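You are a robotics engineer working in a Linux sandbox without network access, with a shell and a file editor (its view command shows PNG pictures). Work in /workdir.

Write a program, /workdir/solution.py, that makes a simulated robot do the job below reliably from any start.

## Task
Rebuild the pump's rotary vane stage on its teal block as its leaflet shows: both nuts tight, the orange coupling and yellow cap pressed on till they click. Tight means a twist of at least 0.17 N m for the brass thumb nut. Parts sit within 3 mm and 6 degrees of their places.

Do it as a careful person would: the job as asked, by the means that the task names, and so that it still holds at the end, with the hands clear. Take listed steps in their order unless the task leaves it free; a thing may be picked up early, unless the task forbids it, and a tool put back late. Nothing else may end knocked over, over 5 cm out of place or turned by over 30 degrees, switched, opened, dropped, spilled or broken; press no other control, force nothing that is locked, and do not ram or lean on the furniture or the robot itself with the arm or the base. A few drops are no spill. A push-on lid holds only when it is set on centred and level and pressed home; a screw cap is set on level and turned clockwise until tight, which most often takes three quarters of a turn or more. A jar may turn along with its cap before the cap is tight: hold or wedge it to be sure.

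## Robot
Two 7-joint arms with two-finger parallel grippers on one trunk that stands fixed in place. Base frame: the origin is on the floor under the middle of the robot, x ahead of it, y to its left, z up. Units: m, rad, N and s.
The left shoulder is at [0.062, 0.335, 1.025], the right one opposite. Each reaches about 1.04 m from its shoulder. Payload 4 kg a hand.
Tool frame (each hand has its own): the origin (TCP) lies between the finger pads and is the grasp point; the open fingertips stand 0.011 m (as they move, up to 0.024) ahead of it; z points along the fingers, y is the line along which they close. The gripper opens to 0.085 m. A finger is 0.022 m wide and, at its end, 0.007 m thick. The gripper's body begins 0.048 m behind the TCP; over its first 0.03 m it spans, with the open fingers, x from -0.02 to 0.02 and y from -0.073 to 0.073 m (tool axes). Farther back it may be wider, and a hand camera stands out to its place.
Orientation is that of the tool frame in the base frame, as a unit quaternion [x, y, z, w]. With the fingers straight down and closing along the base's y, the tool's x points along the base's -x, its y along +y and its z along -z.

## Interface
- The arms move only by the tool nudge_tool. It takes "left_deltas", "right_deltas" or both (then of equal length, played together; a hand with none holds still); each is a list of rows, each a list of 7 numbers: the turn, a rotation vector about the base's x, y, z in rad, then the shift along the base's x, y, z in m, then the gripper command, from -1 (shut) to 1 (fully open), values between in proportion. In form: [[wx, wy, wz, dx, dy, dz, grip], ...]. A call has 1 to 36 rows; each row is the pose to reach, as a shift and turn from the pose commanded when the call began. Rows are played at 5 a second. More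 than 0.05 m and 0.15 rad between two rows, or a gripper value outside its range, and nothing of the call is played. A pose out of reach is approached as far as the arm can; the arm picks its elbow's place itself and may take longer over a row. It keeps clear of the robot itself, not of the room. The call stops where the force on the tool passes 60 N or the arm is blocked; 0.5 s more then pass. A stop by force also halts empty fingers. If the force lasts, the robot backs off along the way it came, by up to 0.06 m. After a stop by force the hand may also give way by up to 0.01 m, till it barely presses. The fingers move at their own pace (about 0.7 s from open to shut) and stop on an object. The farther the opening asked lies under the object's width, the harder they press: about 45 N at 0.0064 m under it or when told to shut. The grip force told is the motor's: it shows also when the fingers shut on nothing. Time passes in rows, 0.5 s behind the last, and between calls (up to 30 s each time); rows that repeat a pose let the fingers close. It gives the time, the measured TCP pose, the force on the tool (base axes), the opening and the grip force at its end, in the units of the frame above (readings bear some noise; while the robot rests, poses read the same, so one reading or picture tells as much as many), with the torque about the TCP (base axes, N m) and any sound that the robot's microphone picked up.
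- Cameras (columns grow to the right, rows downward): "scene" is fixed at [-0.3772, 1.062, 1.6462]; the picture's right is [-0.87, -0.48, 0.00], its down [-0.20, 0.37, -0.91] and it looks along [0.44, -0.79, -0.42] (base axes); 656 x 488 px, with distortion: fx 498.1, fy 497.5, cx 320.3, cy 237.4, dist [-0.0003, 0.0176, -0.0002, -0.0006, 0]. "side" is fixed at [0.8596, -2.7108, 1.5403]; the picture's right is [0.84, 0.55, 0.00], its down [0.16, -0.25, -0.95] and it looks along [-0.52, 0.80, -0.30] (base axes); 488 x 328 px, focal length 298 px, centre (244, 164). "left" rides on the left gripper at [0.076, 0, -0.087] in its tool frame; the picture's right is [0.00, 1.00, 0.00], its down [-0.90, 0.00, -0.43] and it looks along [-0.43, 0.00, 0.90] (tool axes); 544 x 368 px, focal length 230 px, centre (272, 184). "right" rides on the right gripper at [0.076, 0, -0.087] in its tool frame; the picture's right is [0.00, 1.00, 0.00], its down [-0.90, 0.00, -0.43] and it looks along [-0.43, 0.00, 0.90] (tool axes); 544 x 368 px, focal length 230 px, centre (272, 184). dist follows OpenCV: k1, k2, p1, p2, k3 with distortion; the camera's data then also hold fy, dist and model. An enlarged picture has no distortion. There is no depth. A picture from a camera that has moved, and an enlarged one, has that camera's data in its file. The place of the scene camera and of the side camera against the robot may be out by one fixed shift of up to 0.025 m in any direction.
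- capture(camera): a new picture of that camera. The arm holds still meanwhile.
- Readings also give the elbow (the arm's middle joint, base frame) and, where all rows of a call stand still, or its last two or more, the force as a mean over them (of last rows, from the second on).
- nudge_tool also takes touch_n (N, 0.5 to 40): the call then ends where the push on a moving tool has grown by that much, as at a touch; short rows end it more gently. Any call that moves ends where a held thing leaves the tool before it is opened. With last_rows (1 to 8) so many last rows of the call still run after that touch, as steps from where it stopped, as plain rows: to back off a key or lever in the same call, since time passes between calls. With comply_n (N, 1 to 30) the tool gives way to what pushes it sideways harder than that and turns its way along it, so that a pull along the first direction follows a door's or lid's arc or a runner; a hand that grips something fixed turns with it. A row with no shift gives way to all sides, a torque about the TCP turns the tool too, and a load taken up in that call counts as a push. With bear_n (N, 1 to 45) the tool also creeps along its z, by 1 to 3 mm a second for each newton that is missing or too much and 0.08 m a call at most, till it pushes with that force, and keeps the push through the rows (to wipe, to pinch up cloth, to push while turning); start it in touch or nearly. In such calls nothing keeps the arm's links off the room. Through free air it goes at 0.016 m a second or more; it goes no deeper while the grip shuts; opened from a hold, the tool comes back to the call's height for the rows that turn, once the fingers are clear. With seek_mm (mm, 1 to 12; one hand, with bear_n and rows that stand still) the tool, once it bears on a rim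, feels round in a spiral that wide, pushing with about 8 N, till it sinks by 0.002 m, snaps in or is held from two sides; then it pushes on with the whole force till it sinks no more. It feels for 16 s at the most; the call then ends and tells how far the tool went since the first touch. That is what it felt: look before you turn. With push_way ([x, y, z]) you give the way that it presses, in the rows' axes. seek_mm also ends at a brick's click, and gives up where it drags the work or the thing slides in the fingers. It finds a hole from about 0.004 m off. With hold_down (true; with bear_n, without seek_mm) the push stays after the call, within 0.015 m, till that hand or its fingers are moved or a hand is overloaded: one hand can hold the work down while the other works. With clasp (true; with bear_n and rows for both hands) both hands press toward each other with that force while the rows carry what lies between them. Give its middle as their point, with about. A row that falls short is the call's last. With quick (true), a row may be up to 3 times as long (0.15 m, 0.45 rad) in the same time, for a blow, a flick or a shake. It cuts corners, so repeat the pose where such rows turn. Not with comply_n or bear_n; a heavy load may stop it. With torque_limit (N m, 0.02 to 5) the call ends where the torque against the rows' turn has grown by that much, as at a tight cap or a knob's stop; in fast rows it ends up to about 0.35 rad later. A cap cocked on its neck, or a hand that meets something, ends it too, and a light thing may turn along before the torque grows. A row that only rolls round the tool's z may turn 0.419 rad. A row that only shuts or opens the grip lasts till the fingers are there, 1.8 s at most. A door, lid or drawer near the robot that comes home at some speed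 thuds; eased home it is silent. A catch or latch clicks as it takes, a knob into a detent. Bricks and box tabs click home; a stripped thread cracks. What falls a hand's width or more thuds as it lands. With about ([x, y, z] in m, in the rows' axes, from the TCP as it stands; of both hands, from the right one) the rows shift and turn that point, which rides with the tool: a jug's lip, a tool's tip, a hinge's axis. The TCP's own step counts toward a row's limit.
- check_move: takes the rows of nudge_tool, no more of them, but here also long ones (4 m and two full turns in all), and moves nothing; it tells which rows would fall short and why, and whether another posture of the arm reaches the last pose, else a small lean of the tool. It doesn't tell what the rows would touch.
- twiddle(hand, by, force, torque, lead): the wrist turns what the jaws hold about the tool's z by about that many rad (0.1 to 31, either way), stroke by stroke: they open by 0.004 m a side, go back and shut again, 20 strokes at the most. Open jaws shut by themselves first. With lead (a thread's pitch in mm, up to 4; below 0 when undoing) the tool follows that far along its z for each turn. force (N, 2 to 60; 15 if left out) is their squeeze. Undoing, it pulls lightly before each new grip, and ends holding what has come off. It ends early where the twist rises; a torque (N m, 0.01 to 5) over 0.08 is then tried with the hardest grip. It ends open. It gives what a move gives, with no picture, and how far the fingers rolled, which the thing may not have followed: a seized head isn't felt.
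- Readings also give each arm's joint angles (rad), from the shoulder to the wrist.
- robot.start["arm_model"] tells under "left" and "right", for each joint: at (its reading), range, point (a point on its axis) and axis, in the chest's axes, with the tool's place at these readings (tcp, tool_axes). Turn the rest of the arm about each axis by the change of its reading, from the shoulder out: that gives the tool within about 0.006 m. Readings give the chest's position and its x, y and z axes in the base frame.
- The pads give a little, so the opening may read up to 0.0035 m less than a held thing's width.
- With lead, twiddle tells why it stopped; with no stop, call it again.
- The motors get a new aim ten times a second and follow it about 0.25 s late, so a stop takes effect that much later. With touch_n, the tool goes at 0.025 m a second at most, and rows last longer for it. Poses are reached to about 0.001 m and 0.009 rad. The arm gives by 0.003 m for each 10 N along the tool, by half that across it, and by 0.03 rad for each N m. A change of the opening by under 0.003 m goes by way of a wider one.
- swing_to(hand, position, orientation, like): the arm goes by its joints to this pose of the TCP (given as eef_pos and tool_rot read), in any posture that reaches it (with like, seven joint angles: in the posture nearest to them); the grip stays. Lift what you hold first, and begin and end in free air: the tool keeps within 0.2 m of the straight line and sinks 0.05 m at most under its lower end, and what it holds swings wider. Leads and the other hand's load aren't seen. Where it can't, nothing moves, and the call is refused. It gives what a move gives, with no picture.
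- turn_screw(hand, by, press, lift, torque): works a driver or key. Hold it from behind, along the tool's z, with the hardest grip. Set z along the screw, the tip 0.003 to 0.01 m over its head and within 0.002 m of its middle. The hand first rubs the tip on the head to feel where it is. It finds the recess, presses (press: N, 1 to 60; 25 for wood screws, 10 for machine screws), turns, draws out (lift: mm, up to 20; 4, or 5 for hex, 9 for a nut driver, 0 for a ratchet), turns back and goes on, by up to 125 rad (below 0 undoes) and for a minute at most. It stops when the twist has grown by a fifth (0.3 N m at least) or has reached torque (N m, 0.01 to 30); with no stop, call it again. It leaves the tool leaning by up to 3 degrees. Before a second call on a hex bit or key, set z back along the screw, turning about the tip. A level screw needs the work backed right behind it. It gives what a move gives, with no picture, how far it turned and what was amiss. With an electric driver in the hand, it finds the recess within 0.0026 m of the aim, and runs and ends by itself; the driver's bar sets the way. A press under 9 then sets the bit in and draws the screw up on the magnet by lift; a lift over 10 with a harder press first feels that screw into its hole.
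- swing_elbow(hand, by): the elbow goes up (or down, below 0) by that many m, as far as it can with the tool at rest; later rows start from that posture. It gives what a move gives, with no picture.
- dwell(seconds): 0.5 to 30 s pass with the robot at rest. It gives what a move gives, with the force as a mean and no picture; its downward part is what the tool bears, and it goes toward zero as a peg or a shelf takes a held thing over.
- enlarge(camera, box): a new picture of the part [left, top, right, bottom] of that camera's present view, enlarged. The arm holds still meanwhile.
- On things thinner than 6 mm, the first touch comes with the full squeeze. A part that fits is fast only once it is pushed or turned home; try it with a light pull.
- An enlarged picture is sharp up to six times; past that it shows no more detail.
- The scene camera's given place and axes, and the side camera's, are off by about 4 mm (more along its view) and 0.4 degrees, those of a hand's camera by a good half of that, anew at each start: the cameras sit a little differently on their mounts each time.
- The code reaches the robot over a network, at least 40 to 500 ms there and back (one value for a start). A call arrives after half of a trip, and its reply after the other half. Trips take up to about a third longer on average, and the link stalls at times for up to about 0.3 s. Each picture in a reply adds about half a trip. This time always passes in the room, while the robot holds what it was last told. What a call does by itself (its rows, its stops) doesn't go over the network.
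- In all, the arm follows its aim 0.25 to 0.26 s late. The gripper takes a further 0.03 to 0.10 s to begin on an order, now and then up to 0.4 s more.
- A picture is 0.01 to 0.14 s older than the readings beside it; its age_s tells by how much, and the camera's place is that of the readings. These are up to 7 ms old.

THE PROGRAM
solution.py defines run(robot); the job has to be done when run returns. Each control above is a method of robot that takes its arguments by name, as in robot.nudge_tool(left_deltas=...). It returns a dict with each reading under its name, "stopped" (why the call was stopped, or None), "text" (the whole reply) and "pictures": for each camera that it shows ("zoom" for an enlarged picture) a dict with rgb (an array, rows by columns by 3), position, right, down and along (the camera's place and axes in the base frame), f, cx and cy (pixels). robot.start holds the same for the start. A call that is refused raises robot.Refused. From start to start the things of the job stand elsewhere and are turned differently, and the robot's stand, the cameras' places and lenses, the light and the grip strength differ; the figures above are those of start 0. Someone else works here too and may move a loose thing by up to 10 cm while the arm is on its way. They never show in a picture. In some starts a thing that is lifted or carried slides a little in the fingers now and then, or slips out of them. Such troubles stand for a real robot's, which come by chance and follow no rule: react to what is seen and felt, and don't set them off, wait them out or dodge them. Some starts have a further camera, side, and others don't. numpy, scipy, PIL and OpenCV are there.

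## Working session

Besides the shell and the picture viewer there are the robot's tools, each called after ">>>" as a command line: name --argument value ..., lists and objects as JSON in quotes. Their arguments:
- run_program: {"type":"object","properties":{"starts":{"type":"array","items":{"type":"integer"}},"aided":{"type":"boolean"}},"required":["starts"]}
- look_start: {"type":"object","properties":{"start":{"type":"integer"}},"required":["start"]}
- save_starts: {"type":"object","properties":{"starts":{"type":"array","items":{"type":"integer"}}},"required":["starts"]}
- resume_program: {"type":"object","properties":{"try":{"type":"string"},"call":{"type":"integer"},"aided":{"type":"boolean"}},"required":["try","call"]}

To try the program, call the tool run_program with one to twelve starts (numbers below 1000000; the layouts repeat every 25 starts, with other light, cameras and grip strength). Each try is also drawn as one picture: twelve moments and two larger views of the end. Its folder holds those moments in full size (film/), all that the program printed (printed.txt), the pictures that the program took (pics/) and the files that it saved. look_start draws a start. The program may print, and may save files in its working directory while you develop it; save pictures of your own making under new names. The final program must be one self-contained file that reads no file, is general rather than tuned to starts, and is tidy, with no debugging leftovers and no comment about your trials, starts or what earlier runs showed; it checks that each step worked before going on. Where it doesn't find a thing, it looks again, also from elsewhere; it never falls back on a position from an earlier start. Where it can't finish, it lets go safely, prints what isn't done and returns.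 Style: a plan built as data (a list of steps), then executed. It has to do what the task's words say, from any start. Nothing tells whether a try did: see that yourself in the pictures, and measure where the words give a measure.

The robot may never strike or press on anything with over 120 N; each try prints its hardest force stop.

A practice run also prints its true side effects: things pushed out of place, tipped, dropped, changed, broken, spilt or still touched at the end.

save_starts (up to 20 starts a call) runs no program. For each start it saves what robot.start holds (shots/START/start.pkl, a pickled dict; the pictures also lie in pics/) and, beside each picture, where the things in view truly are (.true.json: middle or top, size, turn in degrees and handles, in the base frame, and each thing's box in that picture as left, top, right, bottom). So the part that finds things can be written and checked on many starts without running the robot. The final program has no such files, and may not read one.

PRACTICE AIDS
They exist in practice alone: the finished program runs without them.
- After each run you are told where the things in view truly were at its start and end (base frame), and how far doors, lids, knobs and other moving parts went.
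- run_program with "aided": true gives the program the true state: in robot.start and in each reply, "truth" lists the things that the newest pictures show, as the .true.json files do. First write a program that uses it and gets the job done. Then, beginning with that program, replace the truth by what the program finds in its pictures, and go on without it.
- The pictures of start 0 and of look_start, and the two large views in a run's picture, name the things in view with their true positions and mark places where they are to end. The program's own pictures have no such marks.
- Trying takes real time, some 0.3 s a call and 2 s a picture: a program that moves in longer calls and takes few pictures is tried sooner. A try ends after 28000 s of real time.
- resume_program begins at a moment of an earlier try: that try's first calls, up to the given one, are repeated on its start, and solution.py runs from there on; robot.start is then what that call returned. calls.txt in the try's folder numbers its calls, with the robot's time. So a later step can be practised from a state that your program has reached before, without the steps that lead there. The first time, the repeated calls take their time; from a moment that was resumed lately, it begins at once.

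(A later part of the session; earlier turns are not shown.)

```bash
cd /workdir && cat src/10_frames.py src/20_shape.py src/25_parts.py
```

```text
"""Rebuilds the pump's rotary vane stage on its block.

PLAN, at the end of this file, lists the leaflet's steps; run() carries them out. Things are
found by fitting their known shapes to the edges in the hand cameras' pictures. Poses are
4 x 4 matrices in the base frame; lengths are in metres unless they are marked as mm.
"""
from collections import Counter
from contextlib import suppress
from dataclasses import dataclass, replace
from functools import cached_property, lru_cache, partial
from itertools import chain, islice, product
from typing import Callable

import cv2
import numpy as np
from scipy.optimize import least_squares
from scipy.spatial import ConvexHull, cKDTree
from scipy.spatial.transform import Rotation

MM = 0.001
DEG = np.pi / 180
UP = np.array([0.0, 0.0, 1.0])


class Trouble(Exception):
    """Something did not go as it should; the message says what was seen or felt."""


# ---------------------------------------------------------------------------- frames

def frame(shift=(0, 0, 0), turn=(0, 0, 0)):
    pose = np.eye(4)
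    pose[:3, :3] = cv2.Rodrigues(np.array(turn, float))[0]
    pose[:3, 3] = shift
    return pose


def yawed(angle, shift=(0, 0, 0)):
    return frame(shift, (0, 0, angle))


def raised(pose, height):
    return frame(UP * height) @ pose


def alike(pose, period):
    """All the poses in which a thing with this period looks as it does in this one."""
    return [pose @ yawed(turn) for turn in np.arange(0, 2 * np.pi - 0.01, period or 15 * DEG)]


def inverse(pose):
    back = np.eye(4)
    back[:3, :3] = pose[:3, :3].T
    back[:3, 3] = -pose[:3, :3].T @ pose[:3, 3]
    return back


def carry(pose, points):
    return np.asarray(points, float) @ pose[:3, :3].T + pose[:3, 3]


def turn_between(start, goal):
    return Rotation.from_matrix(goal[:3, :3] @ start[:3, :3].T).as_rotvec()


def bearing(vector):
    return np.arctan2(vector[1], vector[0])


def tilt_of(pose):
    return np.arccos(np.clip(pose[2, 2], -1, 1))


def wrap(angle, period=2 * np.pi):
    return (angle + period / 2) % period - period / 2


def length(vectors):
    return np.linalg.norm(vectors, axis=-1)


def unit(vectors):
    return vectors / np.maximum(length(vectors), 1e-12)[..., None]


# ---------------------------------------------------------------------------- shapes (in mm)

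def circle(radius, x=0.0, y=0.0, corners=64):
    angles = (np.arange(corners) + 0.5) * 2 * np.pi / corners
    return np.column_stack([x + radius * np.cos(angles), y + radius * np.sin(angles)])


def hull(*outlines):
    points = np.vstack(outlines)
    return points[ConvexHull(points).vertices]


def oblong(long, wide, radius, x=0.0, y=0.0):
    return hull(*[circle(radius, x + i * (long / 2 - radius), y + j * (wide / 2 - radius), 24)
                  for i in (-1, 1) for j in (-1, 1)])


def loop(outline, z, inset=0.0):
    """The outline, drawn in by inset and lifted to z, as points in metres."""
    along = unit(np.roll(outline, -1, 0) - outline)
    along = unit(along + np.roll(along, 1, 0))
    inward = np.column_stack([-along[:, 1], along[:, 0]])
    return np.column_stack([outline + inset * inward, np.full(len(outline), z)]) * MM


def spaced(points, spacing):
    """Evenly spaced points round a closed loop, and the loop's direction at each."""
    closed = np.vstack([points, points[:1]])
    way = np.r_[0, np.cumsum(length(np.diff(closed, axis=0)))]
    count = int(max(24, min(way[-1] / spacing, 140)))
    at = (np.arange(count) + 0.5) * way[-1] / count
    ahead, behind = (np.column_stack([np.interp(at + d, way, c) for c in closed.T])
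                     for d in (0.2 * MM, -0.2 * MM))
    return (ahead + behind) / 2, unit(ahead - behind)


class Convex:
    """The convex hull of some points, as the planes that bound it."""

    def __init__(self, corners):
        self.corners = np.asarray(corners, float)
        self.planes = np.unique(ConvexHull(self.corners).equations.round(7), axis=0)

    def outside(self, points):
        return (points @ self.planes[:, :3].T + self.planes[:, 3]).max(-1)

    def hides(self, points, eye, margin=-0.08 * MM):
        near = points @ self.planes[:, :3].T + self.planes[:, 3] - margin
        slope = (eye - points) @ self.planes[:, :3].T
        cross = -near / np.where(abs(slope) < 1e-12, 1e-12, slope)
        enter = np.where(slope < 0, cross, 0).max(1)
        leave = np.where(slope >= 0, cross, 1).min(1)
        return np.maximum(enter, 0) < np.minimum(leave, 1)


class Prism(Convex):
    """An upright convex piece of a thing; bevel is the (width, height) of its top edge."""

    def __init__(self, outline, foot, top, bevel=None, drawn=True):
        shoulder = top - (bevel[1] if bevel else 0)
        self.wall = loop(outline, foot), loop(outline, shoulder)
        self.rims = [*self.wall] + ([loop(outline, top, bevel[0])] if bevel else [])
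        self.drawn = drawn
        few = cv2.approxPolyDP(outline.astype(np.float32), 0.07, True)[:, 0]
        keep = cKDTree(outline).query(few)[1]
        super().__init__(np.vstack([rim[keep] for rim in self.rims]))

    def cloud(self, step):
        """Points all over the wall, on levels at most step apart."""
        height = self.rims[-1][0, 2] - self.rims[0][0, 2]
        levels = np.linspace(0, height, 2 + int(height / step))
        return (spaced(self.rims[0], 2 * MM)[0][::2, None] + levels[:, None] * UP).reshape(-1, 3)

    def flanks(self, eye, spacing):
        """Points on the two upright lines that bound the wall as seen from eye."""
        foot, top = self.wall
        facing = np.cross(np.roll(foot, -1, 0) - foot, eye - foot)[:, 2] < 0
        ends = np.flatnonzero(facing != np.roll(facing, 1))
        rise = np.arange(spacing / 2, top[0, 2] - foot[0, 2], spacing)
        return (foot[ends, None] + rise[:, None] * UP).reshape(-1, 3)


class Shape:
    """A thing as convex pieces and as marks (outline, z, facing: 1 up, -1 down, 0 all round) on them.

    bore is the radius of an opening along its axis through which other things can be seen.
    """

    def __init__(self, pieces, marks=(), spacing=1.0, bore=0.0):
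        self.pieces, self.spacing, self.bore = pieces, spacing * MM, bore * MM
        lines = [(rim, 0) for piece in pieces if piece.drawn for rim in piece.rims]
        lines += [(loop(outline, z), facing) for outline, z, facing in marks]
        samples = [spaced(points, self.spacing) for points, _ in lines]
        self.points = np.vstack([points for points, _ in samples])
        self.along = np.vstack([along for _, along in samples])
        self.facing = np.concatenate([np.full(len(s[0]), f) for s, (_, f) in zip(samples, lines)])
        self.corners = np.vstack([piece.corners for piece in pieces])
        low, high = self.corners.min(0), self.corners.max(0)
        self.middle, self.size = (low + high) / 2, high - low
        self.radius = length(self.corners - self.middle).max()
        self.cloud = np.vstack([piece.cloud(0.01) for piece in pieces])

    def hides(self, points, eye, margin=-0.08 * MM):
        hidden = np.zeros(len(points), bool)
        near = length(np.cross(self.middle - eye, unit(points - eye))) < self.radius + margin + MM
        if self.bore:
            shares = np.clip((np.array([[0], [self.size[2]]]) - points[:, 2]) / (eye - points)[:, 2], 0, 1)
            near &= (length(points[:, :2] + shares[..., None] * (eye - points)[:, :2]) > self.bore).any(0)
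        if near.any():
            hidden[near] = np.any([piece.hides(points[near], eye, margin) for piece in self.pieces], axis=0)
        return hidden

    def outside(self, points):
        return np.min([piece.outside(points) for piece in self.pieces], axis=0)

    def edges(self, eye, outline_only=False):
        """The points and directions of the edges that show from eye (in the thing's frame)."""
        shown = (self.facing == 0) | (self.facing * unit(eye - self.points)[:, 2] > 0.17)
        flanks = np.vstack([piece.flanks(eye, self.spacing) for piece in self.pieces if piece.drawn])
        points = np.vstack([self.points[shown], flanks])
        along = np.vstack([self.along[shown], np.tile(UP, (len(flanks), 1))])
        clear = ~self.hides(points, eye)
        if outline_only:
            clear &= ~self.hides(2 * points - eye, eye, -0.2 * MM)
        return points[clear], along[clear]


# ---------------------------------------------------------------------------- the kit (in mm)

STUD, PORT, SHAFT = 48.0, 90.0, 2.6     # studs and ports along the block, the shaft across it
FLANGE = hull(circle(29), circle(11, STUD), circle(11, -STUD))
BOSS = np.array([PORT, 0, 33]) * MM     # the brass port, which looks much like a nut
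ARC = np.linspace(np.arcsin(3 / 19.85), np.pi - np.arcsin(3 / 19.85), 28)
CHEEK = 19.85 * np.column_stack([np.cos(ARC), np.sin(ARC)])
# Ways to lie: degrees of tilt, and of spin about the thing's own axis.
UPRIGHT, ON_SIDE, ON_FACE, PAST_SIDE, ON_HEAD = (0, 0), (90, 0), (90, 90), (105, 0), (180, 0)

# The least and the most hue (degrees, from -30), saturation and brightness (the table's is 1).
COLOURS = {
    "teal": ((160, 0.15, 0.0), (215, 0.80, 9.0)),
    "beige": ((20, 0.08, 0.9), (70, 0.42, 9.0)),
    "brown": ((-15, 0.33, 0.0), (30, 1.00, 1.3)),
    "brass": ((33, 0.25, 0.2), (66, 1.00, 9.0)),
    "orange": ((13, 0.45, 0.5), (35, 1.00, 9.0)),
    "yellow": ((36, 0.45, 0.6), (64, 1.00, 9.0)),
    "blue": ((212, 0.35, 0.1), (250, 1.00, 9.0)),
    "black": ((-30, 0.00, 0.0), (330, 0.60, 0.5)),
    "red": ((-25, 0.25, 0.3), (16, 1.00, 9.0)),
}


def through(outline, foot, top):
    return [(outline, foot, -1), (outline, top, 1)]


@dataclass(eq=False)
class Kind:
    name: str
    shape: Shape
    period: float           # the turn after which it looks the same again; 0 if it is round
    colour: str = ""
    bare: float = -1.0      # the height above its foot up to which it lacks that colour
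    dot: tuple = ()         # where its red dot is
    berths: tuple = ()      # where it may stand in the rotor stand
    falls: tuple = ()       # how else than upright it may lie
    topples: tuple = ()     # how it may be let go, to tip over toward upright
    width: float = 0.0      # across the place where it is gripped
    waists: tuple = ()      # the heights above its foot at which it can be pinched when it has fallen
    floor: float = 0.0      # the height above its foot down to which the fingers may reach
    sided: bool = False     # the fingers must close along its own y
    aside: float = 0.0      # how far along its own x the fingers stand off its middle
    hub: float = 0.0        # how far along its own y the place where it is gripped lies

    @property
    def landings(self):
        """The ways in which it may be put down, those nearest to upright first."""
        return UPRIGHT, *self.falls[:-1], *self.topples, *self.falls[-1:]

    def rest(self, fall=UPRIGHT):
        """Its pose when it lies so, with its middle over the origin."""
        pose = frame(turn=(0, fall[0] * DEG, 0)) @ yawed(fall[1] * DEG)
        return frame((*-carry(pose, self.shape.middle)[:2], -carry(pose, self.shape.corners)[:, 2].min())) @ pose


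BLOCK = Kind("block", Shape(
    [Prism(oblong(224, 80, 10.6), 0, 24), Prism(circle(11, PORT), 24, 36.5, (0.5, 0.5))]
    + [Prism(circle(3, x), 24, 69, (1, 1.5)) for x in (-STUD, STUD)],
    [(circle(6.6, 0, SHAFT), 24, 1), (circle(11.8, -PORT), 24, 1),
     (circle(4.25, 0, -34.8), 24.2, 1), (circle(5.2, PORT), 36.5, 1)], 1.5),
    2 * np.pi, "teal", dot=(0, -34.8, 24.2))
STAND = Kind("rotor stand", Shape(
    [Prism(oblong(52, 200, 6.3), 0, 17.8)]
    + [Prism(oblong(19.6, 13, 0.5, 0, y), 17.8, 26, drawn=False) for y in (-23.5, 23.5)], (), 1.5),
    np.pi, "beige")
STATOR = Kind("stator", Shape(
    [Prism(FLANGE, 0, 27.9)],
    through(circle(24.2), 0, 27.9) + through(circle(4.45, STUD), 0, 27.9)
    + through(circle(4.45, -STUD), 0, 27.9), bore=24.3),
    np.pi, falls=((90, 68),), topples=((45, 68),), width=58, waists=(14, 21), floor=6, sided=True)
ROTOR = Kind("rotor", Shape(
    [Prism(CHEEK, 12.3, 39.1), Prism(-CHEEK, 12.3, 39.1), Prism(oblong(12.3, 7, 0.2), 12.3, 38.9),
     Prism(circle(5), 39, 72, (1.6, 1.6)), Prism(circle(5), 1, 12.3), Prism(circle(4), 0, 1)]),
    np.pi, berths=((0, 74, 6), (0, -74, 6)), falls=(ON_SIDE, ON_FACE),
    width=10, waists=(56, 27), floor=46)
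VANE = Kind("vane", Shape([Prism(oblong(13, 4.9, 0.6), 0, 26.9)], (), 0.5),
            np.pi, "brown", berths=((0, 23.5, 18), (0, -23.5, 18)), falls=(ON_FACE, ON_SIDE),
            width=5, waists=(19, 13.5), floor=17.5, sided=True, aside=4.5)
COVER = Kind("cover", Shape(
    [Prism(FLANGE, 0, 7.8), Prism(circle(12.05, 0, SHAFT), 7.8, 19.9, (0.5, 0.5))],
    through(circle(5.55, 0, SHAFT), 0, 19.9) + through(circle(3.6, STUD), 0, 7.8)
    + through(circle(3.6, -STUD), 0, 7.8) + [(circle(4.05, 0, -19.9), 8, 1)]),
    2 * np.pi, dot=(0, -19.9, 8), falls=(ON_HEAD,), topples=((68, 0), (68, 180)),
    width=24, waists=(4,), floor=9.8, hub=SHAFT)
NUT = Kind("thumb nut", Shape(
    [Prism(circle(12), 5.3, 16, (0.5, 0.5)), Prism(circle(7), 0, 5.3)], through(circle(3.87), 0, 16)),
    0, "brass", falls=(ON_SIDE, (47, 0), ON_HEAD), topples=(PAST_SIDE,), width=24, waists=(11, 8), floor=5.5)
COUPLING = Kind("coupling", Shape([Prism(circle(13), 0, 20.1, (1.4, 1.3))], [(circle(6), 0, -1)]),
                0, "orange", falls=(ON_SIDE, ON_HEAD), topples=(PAST_SIDE,), width=26, waists=(10,), floor=4)
STRAINER = Kind("strainer", Shape(
    [Prism(circle(14), 16.4, 25, (0.5, 0.5)), Prism(circle(9.8), 1.5, 16.4), Prism(circle(8.3), 0, 1.5, drawn=False)],
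    [(circle(9.5), 25, 1), (circle(8.3), 0, 0)]),
    0, "blue", bare=16, falls=((73, 0), ON_HEAD), topples=(PAST_SIDE,), width=28, waists=(21, 9), floor=17.5)
POPPET = Kind("poppet", Shape(
    [Prism(circle(7.45), 10.8, 20.9, (1.9, 1.8)), Prism(circle(2.95), 1.2, 10.8), Prism(circle(2), 0, 1.2)], (), 0.6),
    0, "black", berths=((0, 74.4, 6.7), (0, -74.4, 6.7)), falls=(ON_SIDE, ON_HEAD), topples=(PAST_SIDE,),
    width=15, waists=(15.5, 13, 5), floor=12.3)
CAP = Kind("cap", Shape([Prism(circle(14.95), 0, 30.1, (2, 2))], [(circle(12), 0, -1)]),
           0, "yellow", falls=(ON_SIDE, ON_HEAD), topples=(PAST_SIDE,), width=30, waists=(15,), floor=10)


@dataclass(eq=False)
class Thing:
    kind: Kind
    pose: np.ndarray = None     # None as long as it has to be looked for
    fitted: bool = False
    last_seen: np.ndarray = None

    def move(self, motion):
        self.pose = motion @ self.pose

    def lose(self):
        if self.pose is not None:
            self.last_seen, self.pose = self.middle, None

    def may_be_at(self, place):
        if self.pose is not None:
            return length((self.pose - place)[:2, 3]) < 0.004
        return self.last_seen is not None and length((self.last_seen - place[:3, 3])[:2]) < 0.05

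    @property
    def middle(self):
        return carry(self.pose, self.kind.shape.middle)

    @property
    def corners(self):
        return carry(self.pose, self.kind.shape.corners)

    @property
    def cloud(self):
        return carry(self.pose, self.kind.shape.cloud)

    @property
    def lying(self):
        return abs(self.pose[2, 2]) < 0.7

    def edges(self, eye):
        """The points and directions of the edges that show from eye; of a black thing on its side, its outline."""
        points, along = self.kind.shape.edges(carry(inverse(self.pose), eye), self.kind.colour == "black" and self.lying)
        return carry(self.pose, points), along @ self.pose[:3, :3].T

    def coloured(self, points):
        return carry(inverse(self.pose), points)[:, 2] > self.kind.bare * MM

    def outside(self, points):
        return self.kind.shape.outside(carry(inverse(self.pose), points))

    def hides(self, points, eye, margin=-0.08 * MM):
        back = inverse(self.pose)
        return self.kind.shape.hides(carry(back, points), carry(back, eye), margin)


class Gone(Trouble):
    """A thing is not as it was thought to be, and has to be looked for anew."""

    def __init__(self, thing, how):
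        super().__init__(f"the {thing.kind.name} {how}")
        thing.lose()


# ---------------------------------------------------------------------------- the hand

CAMERA = frame((0.076, 0, -0.087), (0, -25.5 * DEG, 0)) @ yawed(90 * DEG)
WIDEST, PAD = 0.085, 0.022      # the widest opening, and the breadth of a finger


def fingertip(width):
    """How far the fingertips stand ahead of the TCP at this opening."""
    return np.sqrt(0.05715 ** 2 - (width / 2 - 0.0053) ** 2) - 0.0328


@lru_cache(maxsize=None)
def hand_pieces(width_mm):
    """The fingers, their links, the body, its back and the camera as convex pieces in the tool frame."""
    half, tip = width_mm / 2, fingertip(width_mm * MM) / MM
    sections = [
        (11, [(half, tip), (half + 7.5, tip), (half, tip - 38), (half + 7.5, tip - 38)]),
        (8, [(half + 7, tip - 2), (half + 14, tip - 14), (half + 7, tip - 40), (half + 20, tip - 40)]),
        (19.5, [(half + 1, tip - 42), (half + 14, tip - 39), (half + 32, tip - 53), (6, -84), (70, -82)])]
    pieces = [[(x, side * y, z) for x in (-depth, depth) for y, z in outline]
              for depth, outline in sections for side in (-1, 1)]
    pieces.append([(x, y, z) for x, y in circle(40, corners=8) for z in (-68, -300)])
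    pieces.append(list(product((-57, 0), (-27, 27), (-80, -110))))
    pieces.append(list(product((40, 95), (-25, 25), (-90, -125))))
    return [Convex(np.array(corners) * MM) for corners in pieces]
```

```bash
cd /workdir && cat src/30_vision.py
```

```text
# ---------------------------------------------------------------------------- seeing

def grain_of(image, blur):
    """Per pixel the direction of the edge there, as the cosine and sine of twice its angle."""
    across, down = (cv2.Scharr(image, -1, *order) / 32 for order in ((1, 0), (0, 1)))
    aa, dd, ad = (across ** 2).sum(2), (down ** 2).sum(2), (across * down).sum(2)
    faint = 16 + 4 * np.median(aa + dd)
    both = np.dstack([aa - dd, 2 * ad]) / (aa + dd + faint)[..., None]
    return cv2.GaussianBlur(both.astype(np.float32), (0, 0), blur)


def doubled(normals):
    x, y = normals.T
    return np.column_stack([x * x - y * y, 2 * x * y]).astype(np.float32)


class View:
    """One picture of a hand camera."""

    def __init__(self, picture, arm):
        self.arm, self.width = arm, arm.width
        self.rgb = cv2.GaussianBlur(np.asarray(picture["rgb"], np.float32), (0, 0), 0.7)
        self.size = np.array(self.rgb.shape[1::-1])
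        self.f, self.centre = picture["f"], np.array([picture["cx"], picture["cy"]]) - 0.5
        told = frame(picture["position"])
        axes = np.column_stack([picture[axis] for axis in ("right", "down", "along")])
        told[:3, :3] = Rotation.from_matrix(axes).as_matrix()
        self.tool = told @ inverse(CAMERA)
        self.grains = {}
        self.twin = None        # a picture of the same things from a little to one side

    @property
    def camera(self):
        return self.tool @ self.arm.mount

    @property
    def eye(self):
        return self.camera[:3, 3]

    def project(self, points, camera=None):
        seen = carry(inverse(self.camera if camera is None else camera), points)
        return seen[..., :2] / np.maximum(seen[..., 2:], 0.01) * self.f + self.centre

    def onto(self, pixels, height):
        """Where the sight lines through these pixels meet the level plane at this height."""
        rays = np.insert((pixels - self.centre) / self.f, 2, 1.0, axis=-1) @ self.camera[:3, :3].T
        return self.eye + rays * (height - self.eye[2]) / np.minimum(rays[..., 2:], -0.05)

    def pixel_size(self, point):
        return length(point - self.eye) / self.f

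    def sample(self, image, pixels, how=cv2.INTER_LINEAR):
        return cv2.remap(image, np.asarray(pixels, np.float32), None, how)

    def shows(self, points, others=(), margin=0.3 * MM):
        """Which points lie in the picture and behind neither the hand nor another thing."""
        pixels = self.project(points)
        shown = ((pixels > 3) & (pixels < self.size - 4)).all(1)
        back = inverse(self.tool)
        for piece in hand_pieces(round(self.width / MM))[:-1]:
            shown &= ~piece.hides(carry(back, points), carry(back, self.eye), max(0.5 * MM, margin / 3))
        for other in others:
            shown &= ~other.hides(points, self.eye, margin)
        return shown

    def edges(self, things, others=()):
        """The edges of these things that show: points, their pixels and the normals there."""
        found = []
        for thing in things:
            points, along = thing.edges(self.eye)
            shown = self.shows(points, [t for t in (*things, *others) if t is not thing])
            end_on = abs((unit(points - self.eye) * along).sum(1)) > 0.96
            found.append(np.hstack([points, along])[shown & ~end_on])
        points, along = np.hsplit(np.vstack(found), 2)
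        pixels = self.project(points)
        return points, pixels, unit(self.project(points + 1e-4 * along) - pixels)[:, ::-1] * (1, -1)

    def grain(self, blur):
        blur = max(0.5, round(2 * blur) / 2)
        if blur not in self.grains:
            self.grains[blur] = grain_of(self.rgb, blur)
        return self.grains[blur]

    @cached_property
    def hsv(self):
        """The picture's colours, with its prevailing grey taken as white."""
        few = self.rgb[::4, ::4].reshape(-1, 3)
        grey = few[(few.min(1) > 0.76 * few.max(1)) & (few.min(1) > 45) & (few.max(1) < 215)]
        white = np.median(grey, 0) if len(grey) > len(few) / 20 else np.full(3, 130, np.float32)
        hsv = cv2.cvtColor(self.rgb / white, cv2.COLOR_RGB2HSV)
        hsv[..., 0] = (hsv[..., 0] + 30) % 360 - 30
        return hsv

    def mask(self, colour):
        low, high = COLOURS[colour]
        return ((self.hsv >= low) & (self.hsv <= high)).all(2).astype(np.float32)

    def share(self, colour, points):
        """The share of these points at which the picture has this colour."""
        return float(self.sample(self.mask(colour), self.project(points)[None]).mean()) if len(points) else 0.0

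    def agreement(self, points, normals, shifts, step):
        """For each shift, how well the picture's edges run along the shifted model edges."""
        few = slice(None, None, max(1, len(points) // 110))
        turn = self.camera[:3, :3]
        seen = ((points[few] - self.eye) @ turn).astype(np.float32) + (shifts @ turn).astype(np.float32)[:, None]
        pixels = seen[..., :2] / seen[..., 2:] * np.float32(self.f) + self.centre.astype(np.float32)
        grain = self.grain(0.45 * step / self.pixel_size(points.mean(0)))
        wanted = doubled(normals[few])
        return self.sample(grain, pixels).reshape(len(shifts), -1) @ wanted.ravel() / len(wanted)

    def nearest_edges(self, pixels, normals, reach):
        """For each pixel the offset along its normal to the nearest clear edge, and if there is one."""
        steps = np.arange(-reach - 1, reach + 1.01, 0.5)
        line = pixels[:, None] + steps[:, None] * normals[:, None]
        beside = (normals[:, ::-1] * (1, -1))[:, None]
        left, middle, right = (self.sample(self.rgb, line + k * beside, cv2.INTER_CUBIC) for k in (-1, 0, 1))
        shade = (left + middle + right) / 3
        rise = length(shade[:, 2:] - shade[:, :-2])
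        before, here, after = rise[:, :-2], rise[:, 1:-1], rise[:, 2:]
        steps, askew = steps[2:-2], length(right - left)[:, 2:-2] / 2
        crest = (here >= before) & (here > after) & (here > 3.5) & (askew < 0.5 * here)
        best = (crest * np.minimum(here, 20) * np.exp(-(steps / reach) ** 2)).argmax(1)
        pick = np.arange(len(best)), best
        bend = np.minimum(before[pick] - 2 * here[pick] + after[pick], -1e-6)
        return steps[best] + np.clip(0.25 * (before[pick] - after[pick]) / bend, -0.5, 0.5), crest[pick]

    def match(self, points, pixels, normals, reach):
        """Pairs the picture's edges near the model's with the model edge nearest to each."""
        offsets, found = self.nearest_edges(pixels, normals, reach)
        hits = (pixels + offsets[:, None] * normals)[found]
        near = np.column_stack([np.flatnonzero(found), cKDTree(pixels).query(hits, 4)[1]])
        gaps = abs(((hits[:, None] - pixels[near]) * normals[near]).sum(2))
        parallel = abs((normals[near] * normals[found][:, None]).sum(2)) > 0.95
        own = near[np.arange(len(near)), np.where(parallel, gaps, np.inf).argmin(1)]
        return points[own], hits, normals[own]


@dataclass
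class Fit:
    """The motion that takes things from where they were thought to be to where they show."""
    motion: np.ndarray
    quality: float = 0.0        # the share of their visible edges that the pictures bear out


def moved(things, motion):
    return [Thing(thing.kind, motion @ thing.pose) for thing in things]


def about(point, shift=(0, 0, 0), turn=(0, 0, 0)):
    return frame(point + shift, turn) @ frame(-point)


def search(things, view, others, reach, turns=((0, 0, 0),), axes=np.eye(3)[:2]):
    """The best of a grid of shifts along two axes and of some turns, as a motion."""
    pivot = things[0].middle
    step = max(reach / 14, 1.5 * view.pixel_size(pivot))
    line = np.arange(-np.ceil(reach / step), np.ceil(reach / step) + 1) * step
    shifts = np.array(list(product(line, line))) @ axes
    best = (-1.0, np.eye(4))
    for turn in turns:
        points, _, normals = view.edges(moved(things, about(pivot, turn=turn)), others)
        if len(points) >= 12:
            scores = view.agreement(points, normals, shifts, step) * (1 - 0.1 * length(shifts) / reach)
            if scores.max() > best[0]:
                best = scores.max(), about(pivot, shifts[scores.argmax()], turn)
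    return best[1]


def refine(things, views, others, motion, slack, axes=np.eye(3), reaches=(6, 4, 3, 2, 2)):
    """Fits things that move as one. slack is how far they may shift and turn along these axes."""
    pivot = things[0].middle
    basis = np.kron(np.eye(2), axes) * slack
    for reach in reaches:
        pairs = []
        for view in views:
            edges = view.edges(moved(things, motion), others)
            if len(edges[0]) >= 12:
                points, hits, normals = view.match(*edges, reach)
                pairs.append((view, carry(inverse(motion), points), hits, normals))
        if not pairs:
            return Fit(motion)
        for _ in range(3):
            middle = carry(motion, pivot)
            gone = np.linalg.pinv(basis) @ np.r_[middle - pivot, turn_between(np.eye(4), motion)]
            normal, pull = np.eye(6), -gone
            for view, points, hits, normals in pairs:
                points = carry(motion, points)
                seen = carry(inverse(view.camera), points)
                miss = ((hits - view.project(points)) * normals).sum(1)
                way = np.column_stack([normals, -(normals * seen[:, :2]).sum(1) / seen[:, 2]])
                way = way * view.f / seen[:, 2:] @ view.camera[:3, :3].T
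                slopes = np.hstack([way, np.cross(points - middle, way)]) @ basis
                weighted = slopes.T * 0.2 / (1 + (4 * miss / reach) ** 2)
                normal, pull = normal + weighted @ slopes, pull + weighted @ miss
            change = basis @ np.linalg.solve(normal, pull)
            motion = about(middle, change[:3], change[3:]) @ motion
    return Fit(motion, support(moved(things, motion), views[-1], others))


def support(things, view, others=()):
    """The share of the things' visible edges that have an edge of the picture on them."""
    _, pixels, normals = view.edges(things, others)
    if len(pixels) < 12:
        return 0.0
    return float(view.nearest_edges(pixels, normals, 1.5)[1].mean())


def spins(span, step):
    count = int(np.ceil(span / step))
    return [(0, 0, angle) for angle in np.linspace(-span, span, 2 * count + 1)]


def fit_level(things, view, others, reach, span, sink=0.0):
    """Fits things that rest level and may be shifted by reach, turned by span and higher or lower by sink."""
    first = things[0]
    turning = first.kind.period or abs(first.pose[2, 2]) < 0.99
    step = max(reach / 14, 1.5 * view.pixel_size(first.middle))
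    motion = search(things, view, others, reach, spins(span if turning else 0, 1.5 * step / first.kind.shape.radius))
    if first.kind is ROTOR and first.lying:
        rolls = np.outer(np.arange(-90 * DEG, 90 * DEG, max(step / 0.015, 3 * DEG)), (motion @ first.pose)[:3, 2])
        motion = search(moved(things, motion), view, others, step, rolls) @ motion
    return refine(things, [view], others, motion, np.array([0.01, 0.01, sink, 0, 0, 0.2 if turning else 0]))


def fit_askew(thing, views, others):
    """Fits a thing that may lie tilted and higher or lower than thought; gives its pose."""
    ghost, big = Thing(thing.kind, thing.pose), thing.kind.shape.radius > 0.03
    if len(views) > 1:
        ray = unit(views[0].eye - ghost.middle)
        ghost.move(search([ghost], views[1], others, 0.02, axes=np.array([ray, 0.15 * np.cross(ray, UP)])))
    if big:
        turns = [turn_between(ghost.pose, yawed(z * DEG) @ ghost.pose @ frame(turn=(x * DEG, y * DEG, 0)))
                 for x, y, z in product(range(-45, 46, 15), range(-30, 31, 15), range(-15, 16, 5))]
        ghost.move(search([ghost], views[0], others, 0.35 * thing.kind.shape.radius, turns))
    angles = np.arange(-6, 7) * (5 if big else 7) * DEG
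    slack = np.array([0.01, 0.01, 0.01, 0.2, 0.2, 0.2 if thing.kind.period else 0])
    for _ in range(1 + big):
        for view, axis in product(views, (0, 1, 2) if thing.kind.period else (0, 1)):
            ghost.move(search([ghost], view, others, 0.004, np.outer(angles, ghost.pose[:3, axis])))
        ghost.move(refine([ghost], views, others, np.eye(4), slack, ghost.pose[:3, :3], (10, 8, 6, 4, 3, 2, 2)).motion)
    return ghost.pose


def landed(thing, eye, others):
    """The thing's pose, brought toward eye till it is out of the things on which it then lies."""
    cloud, ray = thing.cloud, unit(eye - thing.middle)
    near = [other for other in others
            if length(np.cross(other.middle - eye, ray)) < other.kind.shape.radius + thing.kind.shape.radius]
    for way in np.arange(0, 0.11, 0.002):
        if not any(other.outside(cloud + way * ray).min() < -2 * MM for other in near):
            return frame(way * ray) @ thing.pose
    return thing.pose


def tint(thing, view, others):
    """From 0 to 1: how well the picture has the thing's colour and its red dot."""
    kind, worth = thing.kind, 1.0
    if kind.colour:
        points = view.edges([thing], others)[0]
        points = points[thing.coloured(points)]
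        worth *= min(1.0, view.share(kind.colour, 0.8 * points + 0.2 * points.sum(0) / max(len(points), 1)) / 0.45)
    if kind.dot:
        worth *= 0.6 + 0.4 * min(1.0, 2 * view.share("red", carry(thing.pose, loop(circle(2, *kind.dot[:2], 8), kind.dot[2]))))
    return worth


def likeness(thing, view, others):
    return support([thing], view, others) * tint(thing, view, others)


def evidence(thing, view, others):
    """The number of the thing's edge points that the picture bears out, beyond what chance would give."""
    return len(view.edges([thing], others)[0]) * (likeness(thing, view, others) - 0.6)


def coverage(ghosts, view, others):
    """For each pose that a thing may have, from 0 to 1: how well its outline and its colour's patch coincide."""
    pixels = view.project(np.vstack([ghost.corners for ghost in ghosts]))
    grid = np.array(list(product(*np.linspace(pixels.min(0), pixels.max(0), 80).T)))
    points = view.onto(grid, min(ghost.corners[:, 2].max() for ghost in ghosts) - 0.3 * MM)
    shown = view.shows(points + 2 * MM * unit(view.eye - points), others)
    covered = np.array([ghost.hides(points, view.eye) for ghost in ghosts]) & shown
    coloured = (view.sample(view.mask(ghosts[0].kind.colour), grid[None])[0] > 0.5) & covered.any(0)
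    return (covered & coloured).sum(1) / np.maximum((covered | coloured).sum(1), 1)


def sweep(kind, rest, view, level, count):
    """Poses at which the picture, laid flat, shows the outline of a thing that rests so on this level."""
    points, along = Thing(kind, rest).edges(0.25 * UP)
    coloured = Thing(kind, rest).coloured(points)
    height = np.median(points[coloured, 2])
    flat = (abs(points[:, 2] - height) < 8 * MM) & (abs(along[:, 2]) < 0.9)
    footprint = view.onto(view.size * np.array([[0.5, 0.4], [0, 0], [1, 0], [0, 1], [1, 1]]), level + height)
    step = max(view.pixel_size(footprint[0]), kind.shape.radius / 35, 0.8 * MM)
    low, high = (footprint[0] + np.clip(end - footprint[0], -0.5, 0.5) for end in (footprint.min(0), footprint.max(0)))
    grid = np.dstack(np.meshgrid(np.arange(low[0], high[0], step), np.arange(low[1], high[1], step), level + height))
    pixels = view.project(grid)
    inside = ((pixels > 0) & (pixels < view.size - 1)).all(2).astype(np.float32)
    grain = cv2.split(grain_of(view.sample(view.rgb, pixels), 0.7) * cv2.erode(inside, np.ones((7, 7)))[..., None])
    paint = view.sample(view.mask(kind.colour), pixels) if kind.colour else inside
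    half = int(length(points[:, :2]).max() / step) + 2
    period = kind.period if abs(rest[2, 2]) > 0.99 else 2 * np.pi
    best, turns = np.zeros_like(inside), np.zeros_like(inside)
    for turn in np.arange(0, period or 0.01, 2.2 / half):
        cells = np.round(carry(yawed(turn), points[flat])[:, :2] / step).astype(np.int32) + half
        edges, face = np.zeros((2 * half + 1, 2 * half + 1, 2), np.float32), np.zeros((2 * half + 1,) * 2, np.float32)
        np.add.at(edges, (cells[:, 1], cells[:, 0]), -doubled(unit(carry(yawed(turn), along[flat])[:, :2])) / len(cells))
        cv2.fillConvexPoly(face, cv2.convexHull(cells[coloured[flat]]), 1.0)
        score = 0.1 + sum(cv2.filter2D(g, -1, e) for g, e in zip(grain, cv2.split(edges)))
        score *= np.minimum(1, 2 * cv2.filter2D(paint, -1, face / face.sum()))
        turns[score > best], best = turn, np.maximum(score, best)
    poses = []
    while len(poses) < count and best.max() > 0.2:
        row, column = np.unravel_index(best.argmax(), best.shape)
        poses.append(yawed(turns[row, column], (*grid[row, column, :2], level)) @ rest)
        cv2.circle(best, (int(column), int(row)), half, 0.0, -1)
    return poses


def solve_mount(views, poses, mount):
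    """The camera's place on the hand and the block's pose, from views that each show the block."""
    pairs = []
    for view, (things, others) in zip(views, poses):
        points, hits, normals = view.match(*view.edges(things, others), 2)
        pairs.append((view, carry(inverse(things[0].pose), points), hits, normals))
    first = poses[0][0][0].pose

    def unpack(x):
        return mount @ frame(x[:3] * MM, x[3:6] * MM), first @ yawed(x[9] * MM, x[6:9] * MM)

    def misses(x):
        place, block = unpack(x)
        return np.concatenate([((hits - view.project(carry(block, points), view.tool @ place)) * normals).sum(1)
                               for view, points, hits, normals in pairs] + [x[:6] / 4])

    result = least_squares(misses, np.zeros(10), loss="soft_l1", f_scale=0.4)
    return unpack(result.x)
```

```bash
cd /workdir && cat src/50_bench.py
```

```text
# ---------------------------------------------------------------------------- finding things

GOOD_FIT, FAIR_FIT, WEAK_FIT = 0.7, 0.6, 0.42       # to find a thing, to see it where it is expected, to keep track of it
BENCH_HEIGHTS = (0.75, 0.80, 0.70, 0.85, 0.65)      # where the block is sought till the table is measured
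HEADROOM = 0.11                                     # above the table, for all that is carried across it
ELBOW_ROOM = 0.018                                  # round a thing that is put down
# Where to look, against the block: x, y, the hand's twist (degrees), the camera's distance.
LOOKOUTS = ((0, 0, 0, 0.43), (0.15, -0.12, 0, 0.4), (-0.16, 0, 0, 0.4), (0, 0, 70, 0.3), (0, 0.2, -40, 0.43),
            (0, 0, -70, 0.3), (-0.1, -0.34, -40, 0.43))


def seat(x, y, z):
    return frame(np.array([x, y, z]) * MM)


class Bench:
    """Where the things are, as far as the hand cameras have shown it."""

    def __init__(self, robot, kinds):
        self.arms = [Arm(robot, side) for side in ("left", "right")]
        self.block, self.stand = Thing(BLOCK), Thing(STAND)
        self.things = [self.block, self.stand]
        self.things += [Thing(kind) for kind in sorted(kinds, key=lambda kind: -kind.shape.radius)]
        self.table = BENCH_HEIGHTS[0]
        self.ground = []                    # points at which things were seen to stand on the table
        self.mirages = []                   # what looked like a part from afar and was none from close by
        self.clutter = np.zeros((0, 3))     # points of the table at which something unknown showed

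    @property
    def assembly(self):
        return [self.block] + [thing for thing in self.things if thing.fitted]

    def known(self, *but):
        return [thing for thing in self.things if thing.pose is not None and thing not in but]

    def fitted(self, kind):
        return next(thing for thing in self.assembly if thing.kind is kind)

    def loose(self, kind):
        return [thing for thing in self.things if thing.kind is kind and not thing.fitted]

    @staticmethod
    def move(things, motion):
        for thing in things:
            thing.move(motion)

    def settle(self, thing):
        """A thing that is all but on the table is on it."""
        gap = thing.corners[:, 2].min() - self.table
        thing.pose = raised(thing.pose, -gap if gap < 5 * MM else 0)

    # -- getting about

    def park(self, arm):
        if arm.contorted:
            with suppress(Trouble):
                arm.unwind()
        if not arm.parked:
            arm.travel(arm.home, self.table + 0.25)
            arm.parked = True

    def go_over(self, arm, goal):
        """Takes the hand to goal, or as far above it as keeps it clear of everything on the table."""
        for other in self.arms:
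            if other is not arm or arm.contorted:
                self.park(other)
        height = self.table + HEADROOM + arm.hang(arm.aim, goal)
        arm.travel(arm.drawn_in(raised(goal, max(0, height - goal[2, 3]))), height, 0.03 if arm.load else 0.04)

    def nearest_arms(self, point):
        return sorted(self.arms, key=lambda arm: abs(length((point - arm.shoulder)[:2]) - 0.5) + 0.12 * arm.parked)

    def visit(self, point, distance, twist=0.0, sight=15 * DEG, lean=0.0, arms=None):
        """Takes a camera to where it sees point; gives its arm, or None if none gets there."""
        for arm in arms or self.nearest_arms(point):
            pose = arm.vantage(point, distance, twist, sight, lean)
            if pose is not None:
                arm.opening = arm.opening if arm.load else WIDEST
                with suppress(Blocked):
                    self.go_over(arm, pose)
                    return arm
        return None

    def tour(self, thing, arms):
        """Takes a camera to one side of the thing after another, those from which most of it shows first."""
        others, sides, visited = self.known(thing), [], []
        points = thing.corners[thing.corners[:, 2] > thing.middle[2]] + 0.5 * MM * UP
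        for rank, arm in enumerate(arms):
            for twist in np.arange(-125, 126, 25) * DEG:
                pose = arm.vantage(thing.middle, 0.23, twist, 26 * DEG)
                if pose is not None:
                    eye = carry(pose, CAMERA[:3, 3])
                    ray = unit(eye - thing.middle)
                    hidden = np.any([other.hides(points, eye) for other in others], axis=0).mean()
                    slant = abs(ray @ thing.pose[:3, 1]) if thing.kind is VANE else length(ray[:2])
                    cost = 3 * hidden + 3 * abs(slant - 0.45) + 0.6 * rank + 0.1 * abs(twist - arm.twist(arm.aim))
                    sides.append((cost, arm, pose, ray))
        for _, arm, pose, ray in sorted(sides, key=lambda side: side[0]):
            if all(length(ray - other) > 0.4 for other in visited):
                visited.append(ray)
                arm.opening = WIDEST
                with suppress(Blocked):
                    self.go_over(arm, pose)
                    yield arm

    def overviews(self, centre, hints=()):
        """Pictures of the table, first where hints point and then all round centre. Each has a twin."""
        lookouts = [(*(hint - centre)[:2], 0, 0.33) for hint in hints] + list(LOOKOUTS)
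        for x, y, twist, distance in lookouts:
            point = np.array([centre[0] + x, centre[1] + y, self.table])
            arm = self.visit(point, distance, twist * DEG, 19 * DEG, 15 * DEG)
            if arm:
                twin = arm.view()
                aside = [arm.drawn_in(frame(side * arm.aim[:3, 1] * (1, 1, 0)) @ arm.aim) for side in (-0.06, 0.06)]
                with suppress(Blocked):
                    arm.shift(min(aside, key=lambda pose: length(pose[:2, 3])), 0.02)
                view = arm.view()
                view.twin = twin
                yield view

    # -- looking

    def refit(self, arm, things, reach, span, enough=FAIR_FIT):
        """Takes a close look at things that move as one; tells whether they showed about where they were."""
        view, others = arm.close_up(things, reach + 3 * MM), self.known(*things)
        fit = fit_level(things, view, others, min(reach, 3 * MM), min(span, 3 * DEG))
        if fit.quality < 0.8 and reach > 3 * MM:
            wider = fit_level(things, view, others, reach, span)
            fit = wider if wider.quality > fit.quality + 0.05 else fit
        if fit.quality >= enough:
            self.move(things, fit.motion)
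        return fit.quality >= enough

    def explained(self, ghost, view, others):
        """Tells whether something that could be mistaken for this thing is known to be in the same line of sight."""
        rivals = [(other.middle, other.kind.shape.radius) for other in others + self.mirages
                  if other.kind not in (BLOCK, STAND) and (other.kind.colour or not other.fitted)]
        rivals += [(carry(self.block.pose, BOSS), 0.012)] if ghost.kind in (NUT, CAP, POPPET) else []
        ray = unit(ghost.middle - view.eye)
        return any(length(np.cross(middle - view.eye, ray)) < 0.6 * min(radius, ghost.kind.shape.radius)
                   for middle, radius in rivals)

    def judge(self, thing, pose, view, others, reach, sink):
        """How well the thing shows near this pose, whichever way round, and where."""
        kind, verdicts = thing.kind, []
        riders = moved(self.assembly[1:], inverse(thing.pose)) if thing is self.block and thing.pose is not None else []
        lying = Thing(kind, pose).lying
        span = 25 * DEG if lying else 90 * DEG if kind is ROTOR else 5 * DEG
        for turn in range(0, 360, 90 if lying else 180 if kind.dot else 360):
            guess = about(carry(pose, kind.shape.middle), turn=turn * DEG * UP) @ pose
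            things = moved([Thing(kind, np.eye(4))] + riders, guess)
            fit = fit_level(things, view, others, reach, span, sink)
            first, *rest = moved(things, fit.motion)
            fair = (view.shows(first.corners).mean() > 0.8 or view.arm.load) and not self.explained(first, view, others)
            verdicts.append((fit.quality * tint(first, view, others + rest) if fair else 0.0, first.pose))
        return max(verdicts, key=lambda verdict: verdict[0])

    def guesses(self, thing, view, others, sink):
        """Poses at which the thing may be, each with the fit that it takes to be sure of it.

        It may be where it last was, in the stand, or where the picture suggests. The latter has
        to show in the picture's twin as well, which the leaflet's drawings do not.
        """
        kind = thing.kind
        if thing.pose is not None:
            yield thing.pose, FAIR_FIT
        if self.stand in self.known(thing):
            others = list({self.stand, *others})
            yield from ((self.stand.pose @ seat(*berth), FAIR_FIT) for berth in kind.berths)
        falls = (UPRIGHT,) if thing.last_seen is None else (UPRIGHT, *kind.falls)
        for level in BENCH_HEIGHTS if self.block.pose is None else [self.table]:
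            poses = [landed(Thing(kind, pose), view.eye, others)
                     for fall in falls for pose in sweep(kind, kind.rest(fall), view, level, 12)]
            verdicts = [self.judge(thing, pose, view, others, 0.012, sink) for pose in poses
                        if thing is self.block or length(pose[:3, 3] - self.block.middle) < 0.55]
            if thing is not self.block:
                verdicts = [(min(merit, 1.2 * likeness(Thing(kind, pose), view.twin, others)), pose) for merit, pose in verdicts]
            verdicts.sort(key=lambda verdict: -verdict[0])
            yield from ((pose, GOOD_FIT) for merit, pose in verdicts[:4] if merit > 0.45)
            if thing.last_seen is not None:
                near = [pose for merit, pose in verdicts if 0.15 < merit <= 0.45 and length(pose[:2, 3] - thing.last_seen[:2]) < 0.12]
                yield from ((pose, GOOD_FIT) for pose in near[:2])

    def ways_to_lie(self, thing, view, others):
        """The verdicts on the thing's present pose and on the other ways in which it may lie in this close view."""
        kind, level = thing.kind, max(self.table, thing.corners[:, 2].min())
        poses = [pose for fall in (UPRIGHT, *kind.falls) for pose in sweep(kind, kind.rest(fall), view, level, 1)]
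        return [self.judge(thing, pose, view, others, 0.008, 2 * MM) for pose in (thing.pose, *poses)]

    def spot(self, thing, view, others):
        """Looks for the thing in an overview and in enlargements of it; tells whether it was found."""
        kind, astray = thing.kind, thing.last_seen is not None
        sink = 0.03 if self.block.pose is None else 2 * MM * astray
        for guess, enough in self.guesses(thing, view, others, sink):
            if view.shows(Thing(kind, guess).corners).mean() < (0.3 if view.arm.load else 0.8):
                continue
            close = view.arm.close_up([Thing(kind, guess)], 0.012)
            merit, pose = self.judge(thing, guess, close, others, 0.008, sink)
            if astray and 0.2 < merit < enough:
                _, pose = max(self.ways_to_lie(Thing(kind, pose), close, others), key=lambda verdict: verdict[0])
                ghosts = Thing(kind, pose), Thing(kind, fit_askew(Thing(kind, pose), [close], others))
                ghost, enough = max(ghosts, key=lambda ghost: likeness(ghost, close, others)), GOOD_FIT
                merit, pose = likeness(ghost, close, others) * (likeness(ghost, view.twin, others) > 0.4), ghost.pose
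            if merit >= enough:
                if thing is self.block and thing.pose is not None:
                    self.move(self.assembly, pose @ inverse(thing.pose))
                thing.pose = pose
                self.ground += [] if astray else [thing.middle[:2]]
                return True
        return False

    def find_block(self):
        hands = np.mean([arm.pose[:3, 3] for arm in self.arms], axis=0) + (0.08, 0, 0)
        for view in self.overviews(hands if self.block.pose is None else self.block.middle):
            if self.spot(self.block, view, []):
                self.table = self.block.pose[2, 3]
                return
        raise Trouble("the teal block does not show from anywhere")

    def check_block(self, arm):
        """Makes sure of the block's place from where the hand is, or else from elsewhere; tells whether it stayed."""
        if self.refit(arm, self.assembly, 0.005, 1.5 * DEG):
            return True
        if not self.spot(self.block, arm.view(), [arm.load] if arm.load else []):
            self.find_block()
        return False

    def calibrate(self, arm):
        """Finds, once for each arm, how the camera sits on the hand, from pictures of the block from several sides."""
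        if arm.calibrated:
            return
        sides = [(-90, 0, 10, 0.25), (-45, 25, 22, 0.3), (0, 0, 0, 0.2), (45, -15, 20, 0.25), (90, 0, 10, 0.22)]
        views, sightings = [], []
        for twist, lean, sight, distance in sides[::-1] if arm.twist(arm.aim) > 0 else sides:
            if self.visit(self.block.middle, distance, twist * DEG, sight * DEG, lean * DEG, [arm]):
                view, others = arm.close_up(self.assembly, 0.012), self.known(*self.assembly)
                fit = fit_level(self.assembly, view, others, 0.014, 2 * DEG, 6 * MM)
                if fit.quality < 0.55:
                    self.find_block()
                    raise Trouble("the block is no longer where it was")
                views.append(view)
                sightings.append((moved(self.assembly, fit.motion), others))
        if len(views) >= 3:
            arm.mount, pose = solve_mount(views, sightings, arm.mount)
            self.move(self.assembly, pose @ inverse(self.block.pose))
            self.table = pose[2, 3]
        arm.calibrated = True

    def survey(self, kinds):
        """Looks anew for all that is loose, till things of these kinds are found; gives those that are not."""
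        sure, missing = [], kinds
        hints = [thing.last_seen for thing in self.things if thing.pose is None and thing.last_seen is not None]
        for view in self.overviews(self.block.middle, hints):
            for thing in sorted(self.things, key=lambda thing: thing.last_seen is not None):
                if thing in sure or (thing.kind.berths and self.stand.pose is None and thing.last_seen is None):
                    continue
                if self.spot(thing, view, sure) or thing is self.block:
                    sure += self.assembly if thing is self.block else [thing]
                elif thing.pose is not None and view.shows(thing.corners).mean() > 0.8:
                    thing.lose()
            self.note_clutter(view)
            missing = list(Counter(kinds) - Counter(thing.kind for thing in sure if not thing.fitted))
            if not missing:
                break
        else:
            self.mirages.clear()
        for thing in sure:
            if thing.last_seen is not None and not thing.fitted:
                self.examine(thing)
        return missing

    def examine(self, thing):
        """Finds from close by, and from two sides, how a thing lies that had gone astray."""
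        kind, others = thing.kind, self.known(thing)
        arm = self.nearest_arms(thing.middle)[0]
        self.calibrate(arm)
        views = [arm.close_up([thing], 0.02) for _ in islice(self.tour(thing, [arm]), 2)]
        if not views:
            return
        verdicts = []
        for _, guess in self.ways_to_lie(thing, views[0], others):
            ghost = Thing(kind, guess)
            flat = refine([ghost], views, others, np.eye(4), np.array([0.01, 0.01, 0.003, 0, 0, 0.1])).motion @ ghost.pose
            for pose, favour in ((flat, 1.15), (fit_askew(ghost, views, others), 1.0)):
                sunk = Thing(kind, pose).corners[:, 2].min() < self.table - 5 * MM
                verdicts.append((0 if sunk else favour * sum(evidence(Thing(kind, pose), view, others) for view in views), pose))
        worth, pose = max(verdicts, key=lambda verdict: verdict[0])
        if worth > 0:
            thing.pose, thing.last_seen = pose, None
            self.settle(thing)
        else:
            self.mirages.append(Thing(kind, thing.pose))
            thing.pose = None

    def note_clutter(self, view):
        busy = length(view.grain(1.0))[::3, ::3] > 0.45
        points = view.onto(3.0 * np.argwhere(busy)[:, ::-1], self.table)
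        points = points[(length(points - self.block.middle) < 0.6) & view.shows(points, self.known(), 0.018)]
        kept = self.clutter[~view.shows(self.clutter)] if len(self.clutter) else self.clutter
        self.clutter = np.vstack([kept, points])

    # -- room for the hand

    def clearance(self, but):
        """A function that tells by how much the hand, in a pose and opened so far, clears all but one thing."""
        things = self.known(but)
        cloud = np.vstack([thing.cloud for thing in things])

        def gap(tool, opening):
            pieces = hand_pieces(round(opening / MM))
            points = carry(inverse(tool), cloud[length(cloud - tool[:3, 3]) < 0.17])
            corners = carry(tool, np.vstack([piece.corners for piece in pieces]))
            gaps = [piece.outside(points).min(initial=1.0) for piece in pieces]
            gaps += [thing.outside(corners).min() for thing in things
                     if length(thing.middle - tool[:3, 3]) < thing.kind.shape.radius + 0.17]
            return min(*gaps, corners[:, 2].min() - self.table + MM)
        return gap

    def risk(self, tool, opening):
        """A cost for the hand being over something of unknown height: the lower, the higher."""
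        near, count = self.clutter[length((self.clutter - tool[:3, 3] + 0.1 * tool[:3, 2])[:, :2]) < 0.22], 0
        for height, cost in ((0.025, 3.0), (0.07, 1.2), (0.135, 0), (0.2, 0), (0.27, 0)):
            points = carry(inverse(tool), near + height * UP)
            points = points[length(points[:, :2]) < 0.11]
            count += sum((piece.outside(points) < 4 * MM).sum() for piece in hand_pieces(round(opening / MM)))
            if count > 2 and cost:
                return cost
        return min(1.0, 0.2 + count / 50) if count > 2 else 0.0

    def way_out(self, thing):
        """A short level shift that takes the thing away from what is beside it, or else toward the robot."""
        around = cKDTree(np.vstack([self.clutter] + [other.cloud for other in self.known(thing)]))

        def room(way):
            gaps = [min(0.02, around.query(thing.cloud + share * way)[0].min()) for share in (0.2, 0.5, 1)]
            return sum(gaps) - 0.05 * length(thing.middle + way)
        return max((0.03 * pose[:3, 0] for pose in alike(np.eye(4), 0)), key=room)

    def free_places(self, thing, fall, arm):
        """Poses in which the thing may lie so on bare table, between places where things stood.

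        They are those of the three spots that suit the arm best. What is to topple gets room for that.
        """
        ground, others, rest = np.array(self.ground), self.known(thing), thing.kind.rest(fall)
        spots = np.vstack([(share * ground[:, None] + (1 - share) * ground).reshape(-1, 2) for share in (0.5, 0.25)])
        spots = np.insert(np.unique(np.round(spots / 0.015) * 0.015, axis=0), 2, self.table, axis=1)
        spots = spots[np.all([other.outside(spots + 5 * MM * UP) > 0 for other in others], axis=0)]
        taken = cKDTree(np.vstack([self.clutter] + [other.cloud for other in others])[:, :2])
        corners = carry(rest, thing.kind.shape.corners) / MM
        outline = hull(corners[:, :2], corners[:, :2] - np.outer(corners[:, 2], (fall in thing.kind.topples, 0)))
        footprint = np.vstack([spaced(loop(share * outline, 0), 0.012)[0] for share in (1, 0.4)])
        turns = np.arange(0, 360, 30) * DEG
        room = np.array([taken.query((spots[:, None] + carry(yawed(turn), footprint))[..., :2])[0].min(1) for turn in turns])
        awkward = np.maximum(0, abs(length((spots - arm.shoulder)[:, :2]) - 0.53) - 0.08)
        cost = 20 * np.maximum(0, 0.05 - room).mean(0) + 8 * awkward + length(spots - thing.middle)
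        best = [k for k in np.argsort(cost) if room[:, k].max() > ELBOW_ROOM][:3]
        return [yawed(turn, spots[k]) @ rest for k in best for turn in turns[room[:, k] > ELBOW_ROOM]]
```

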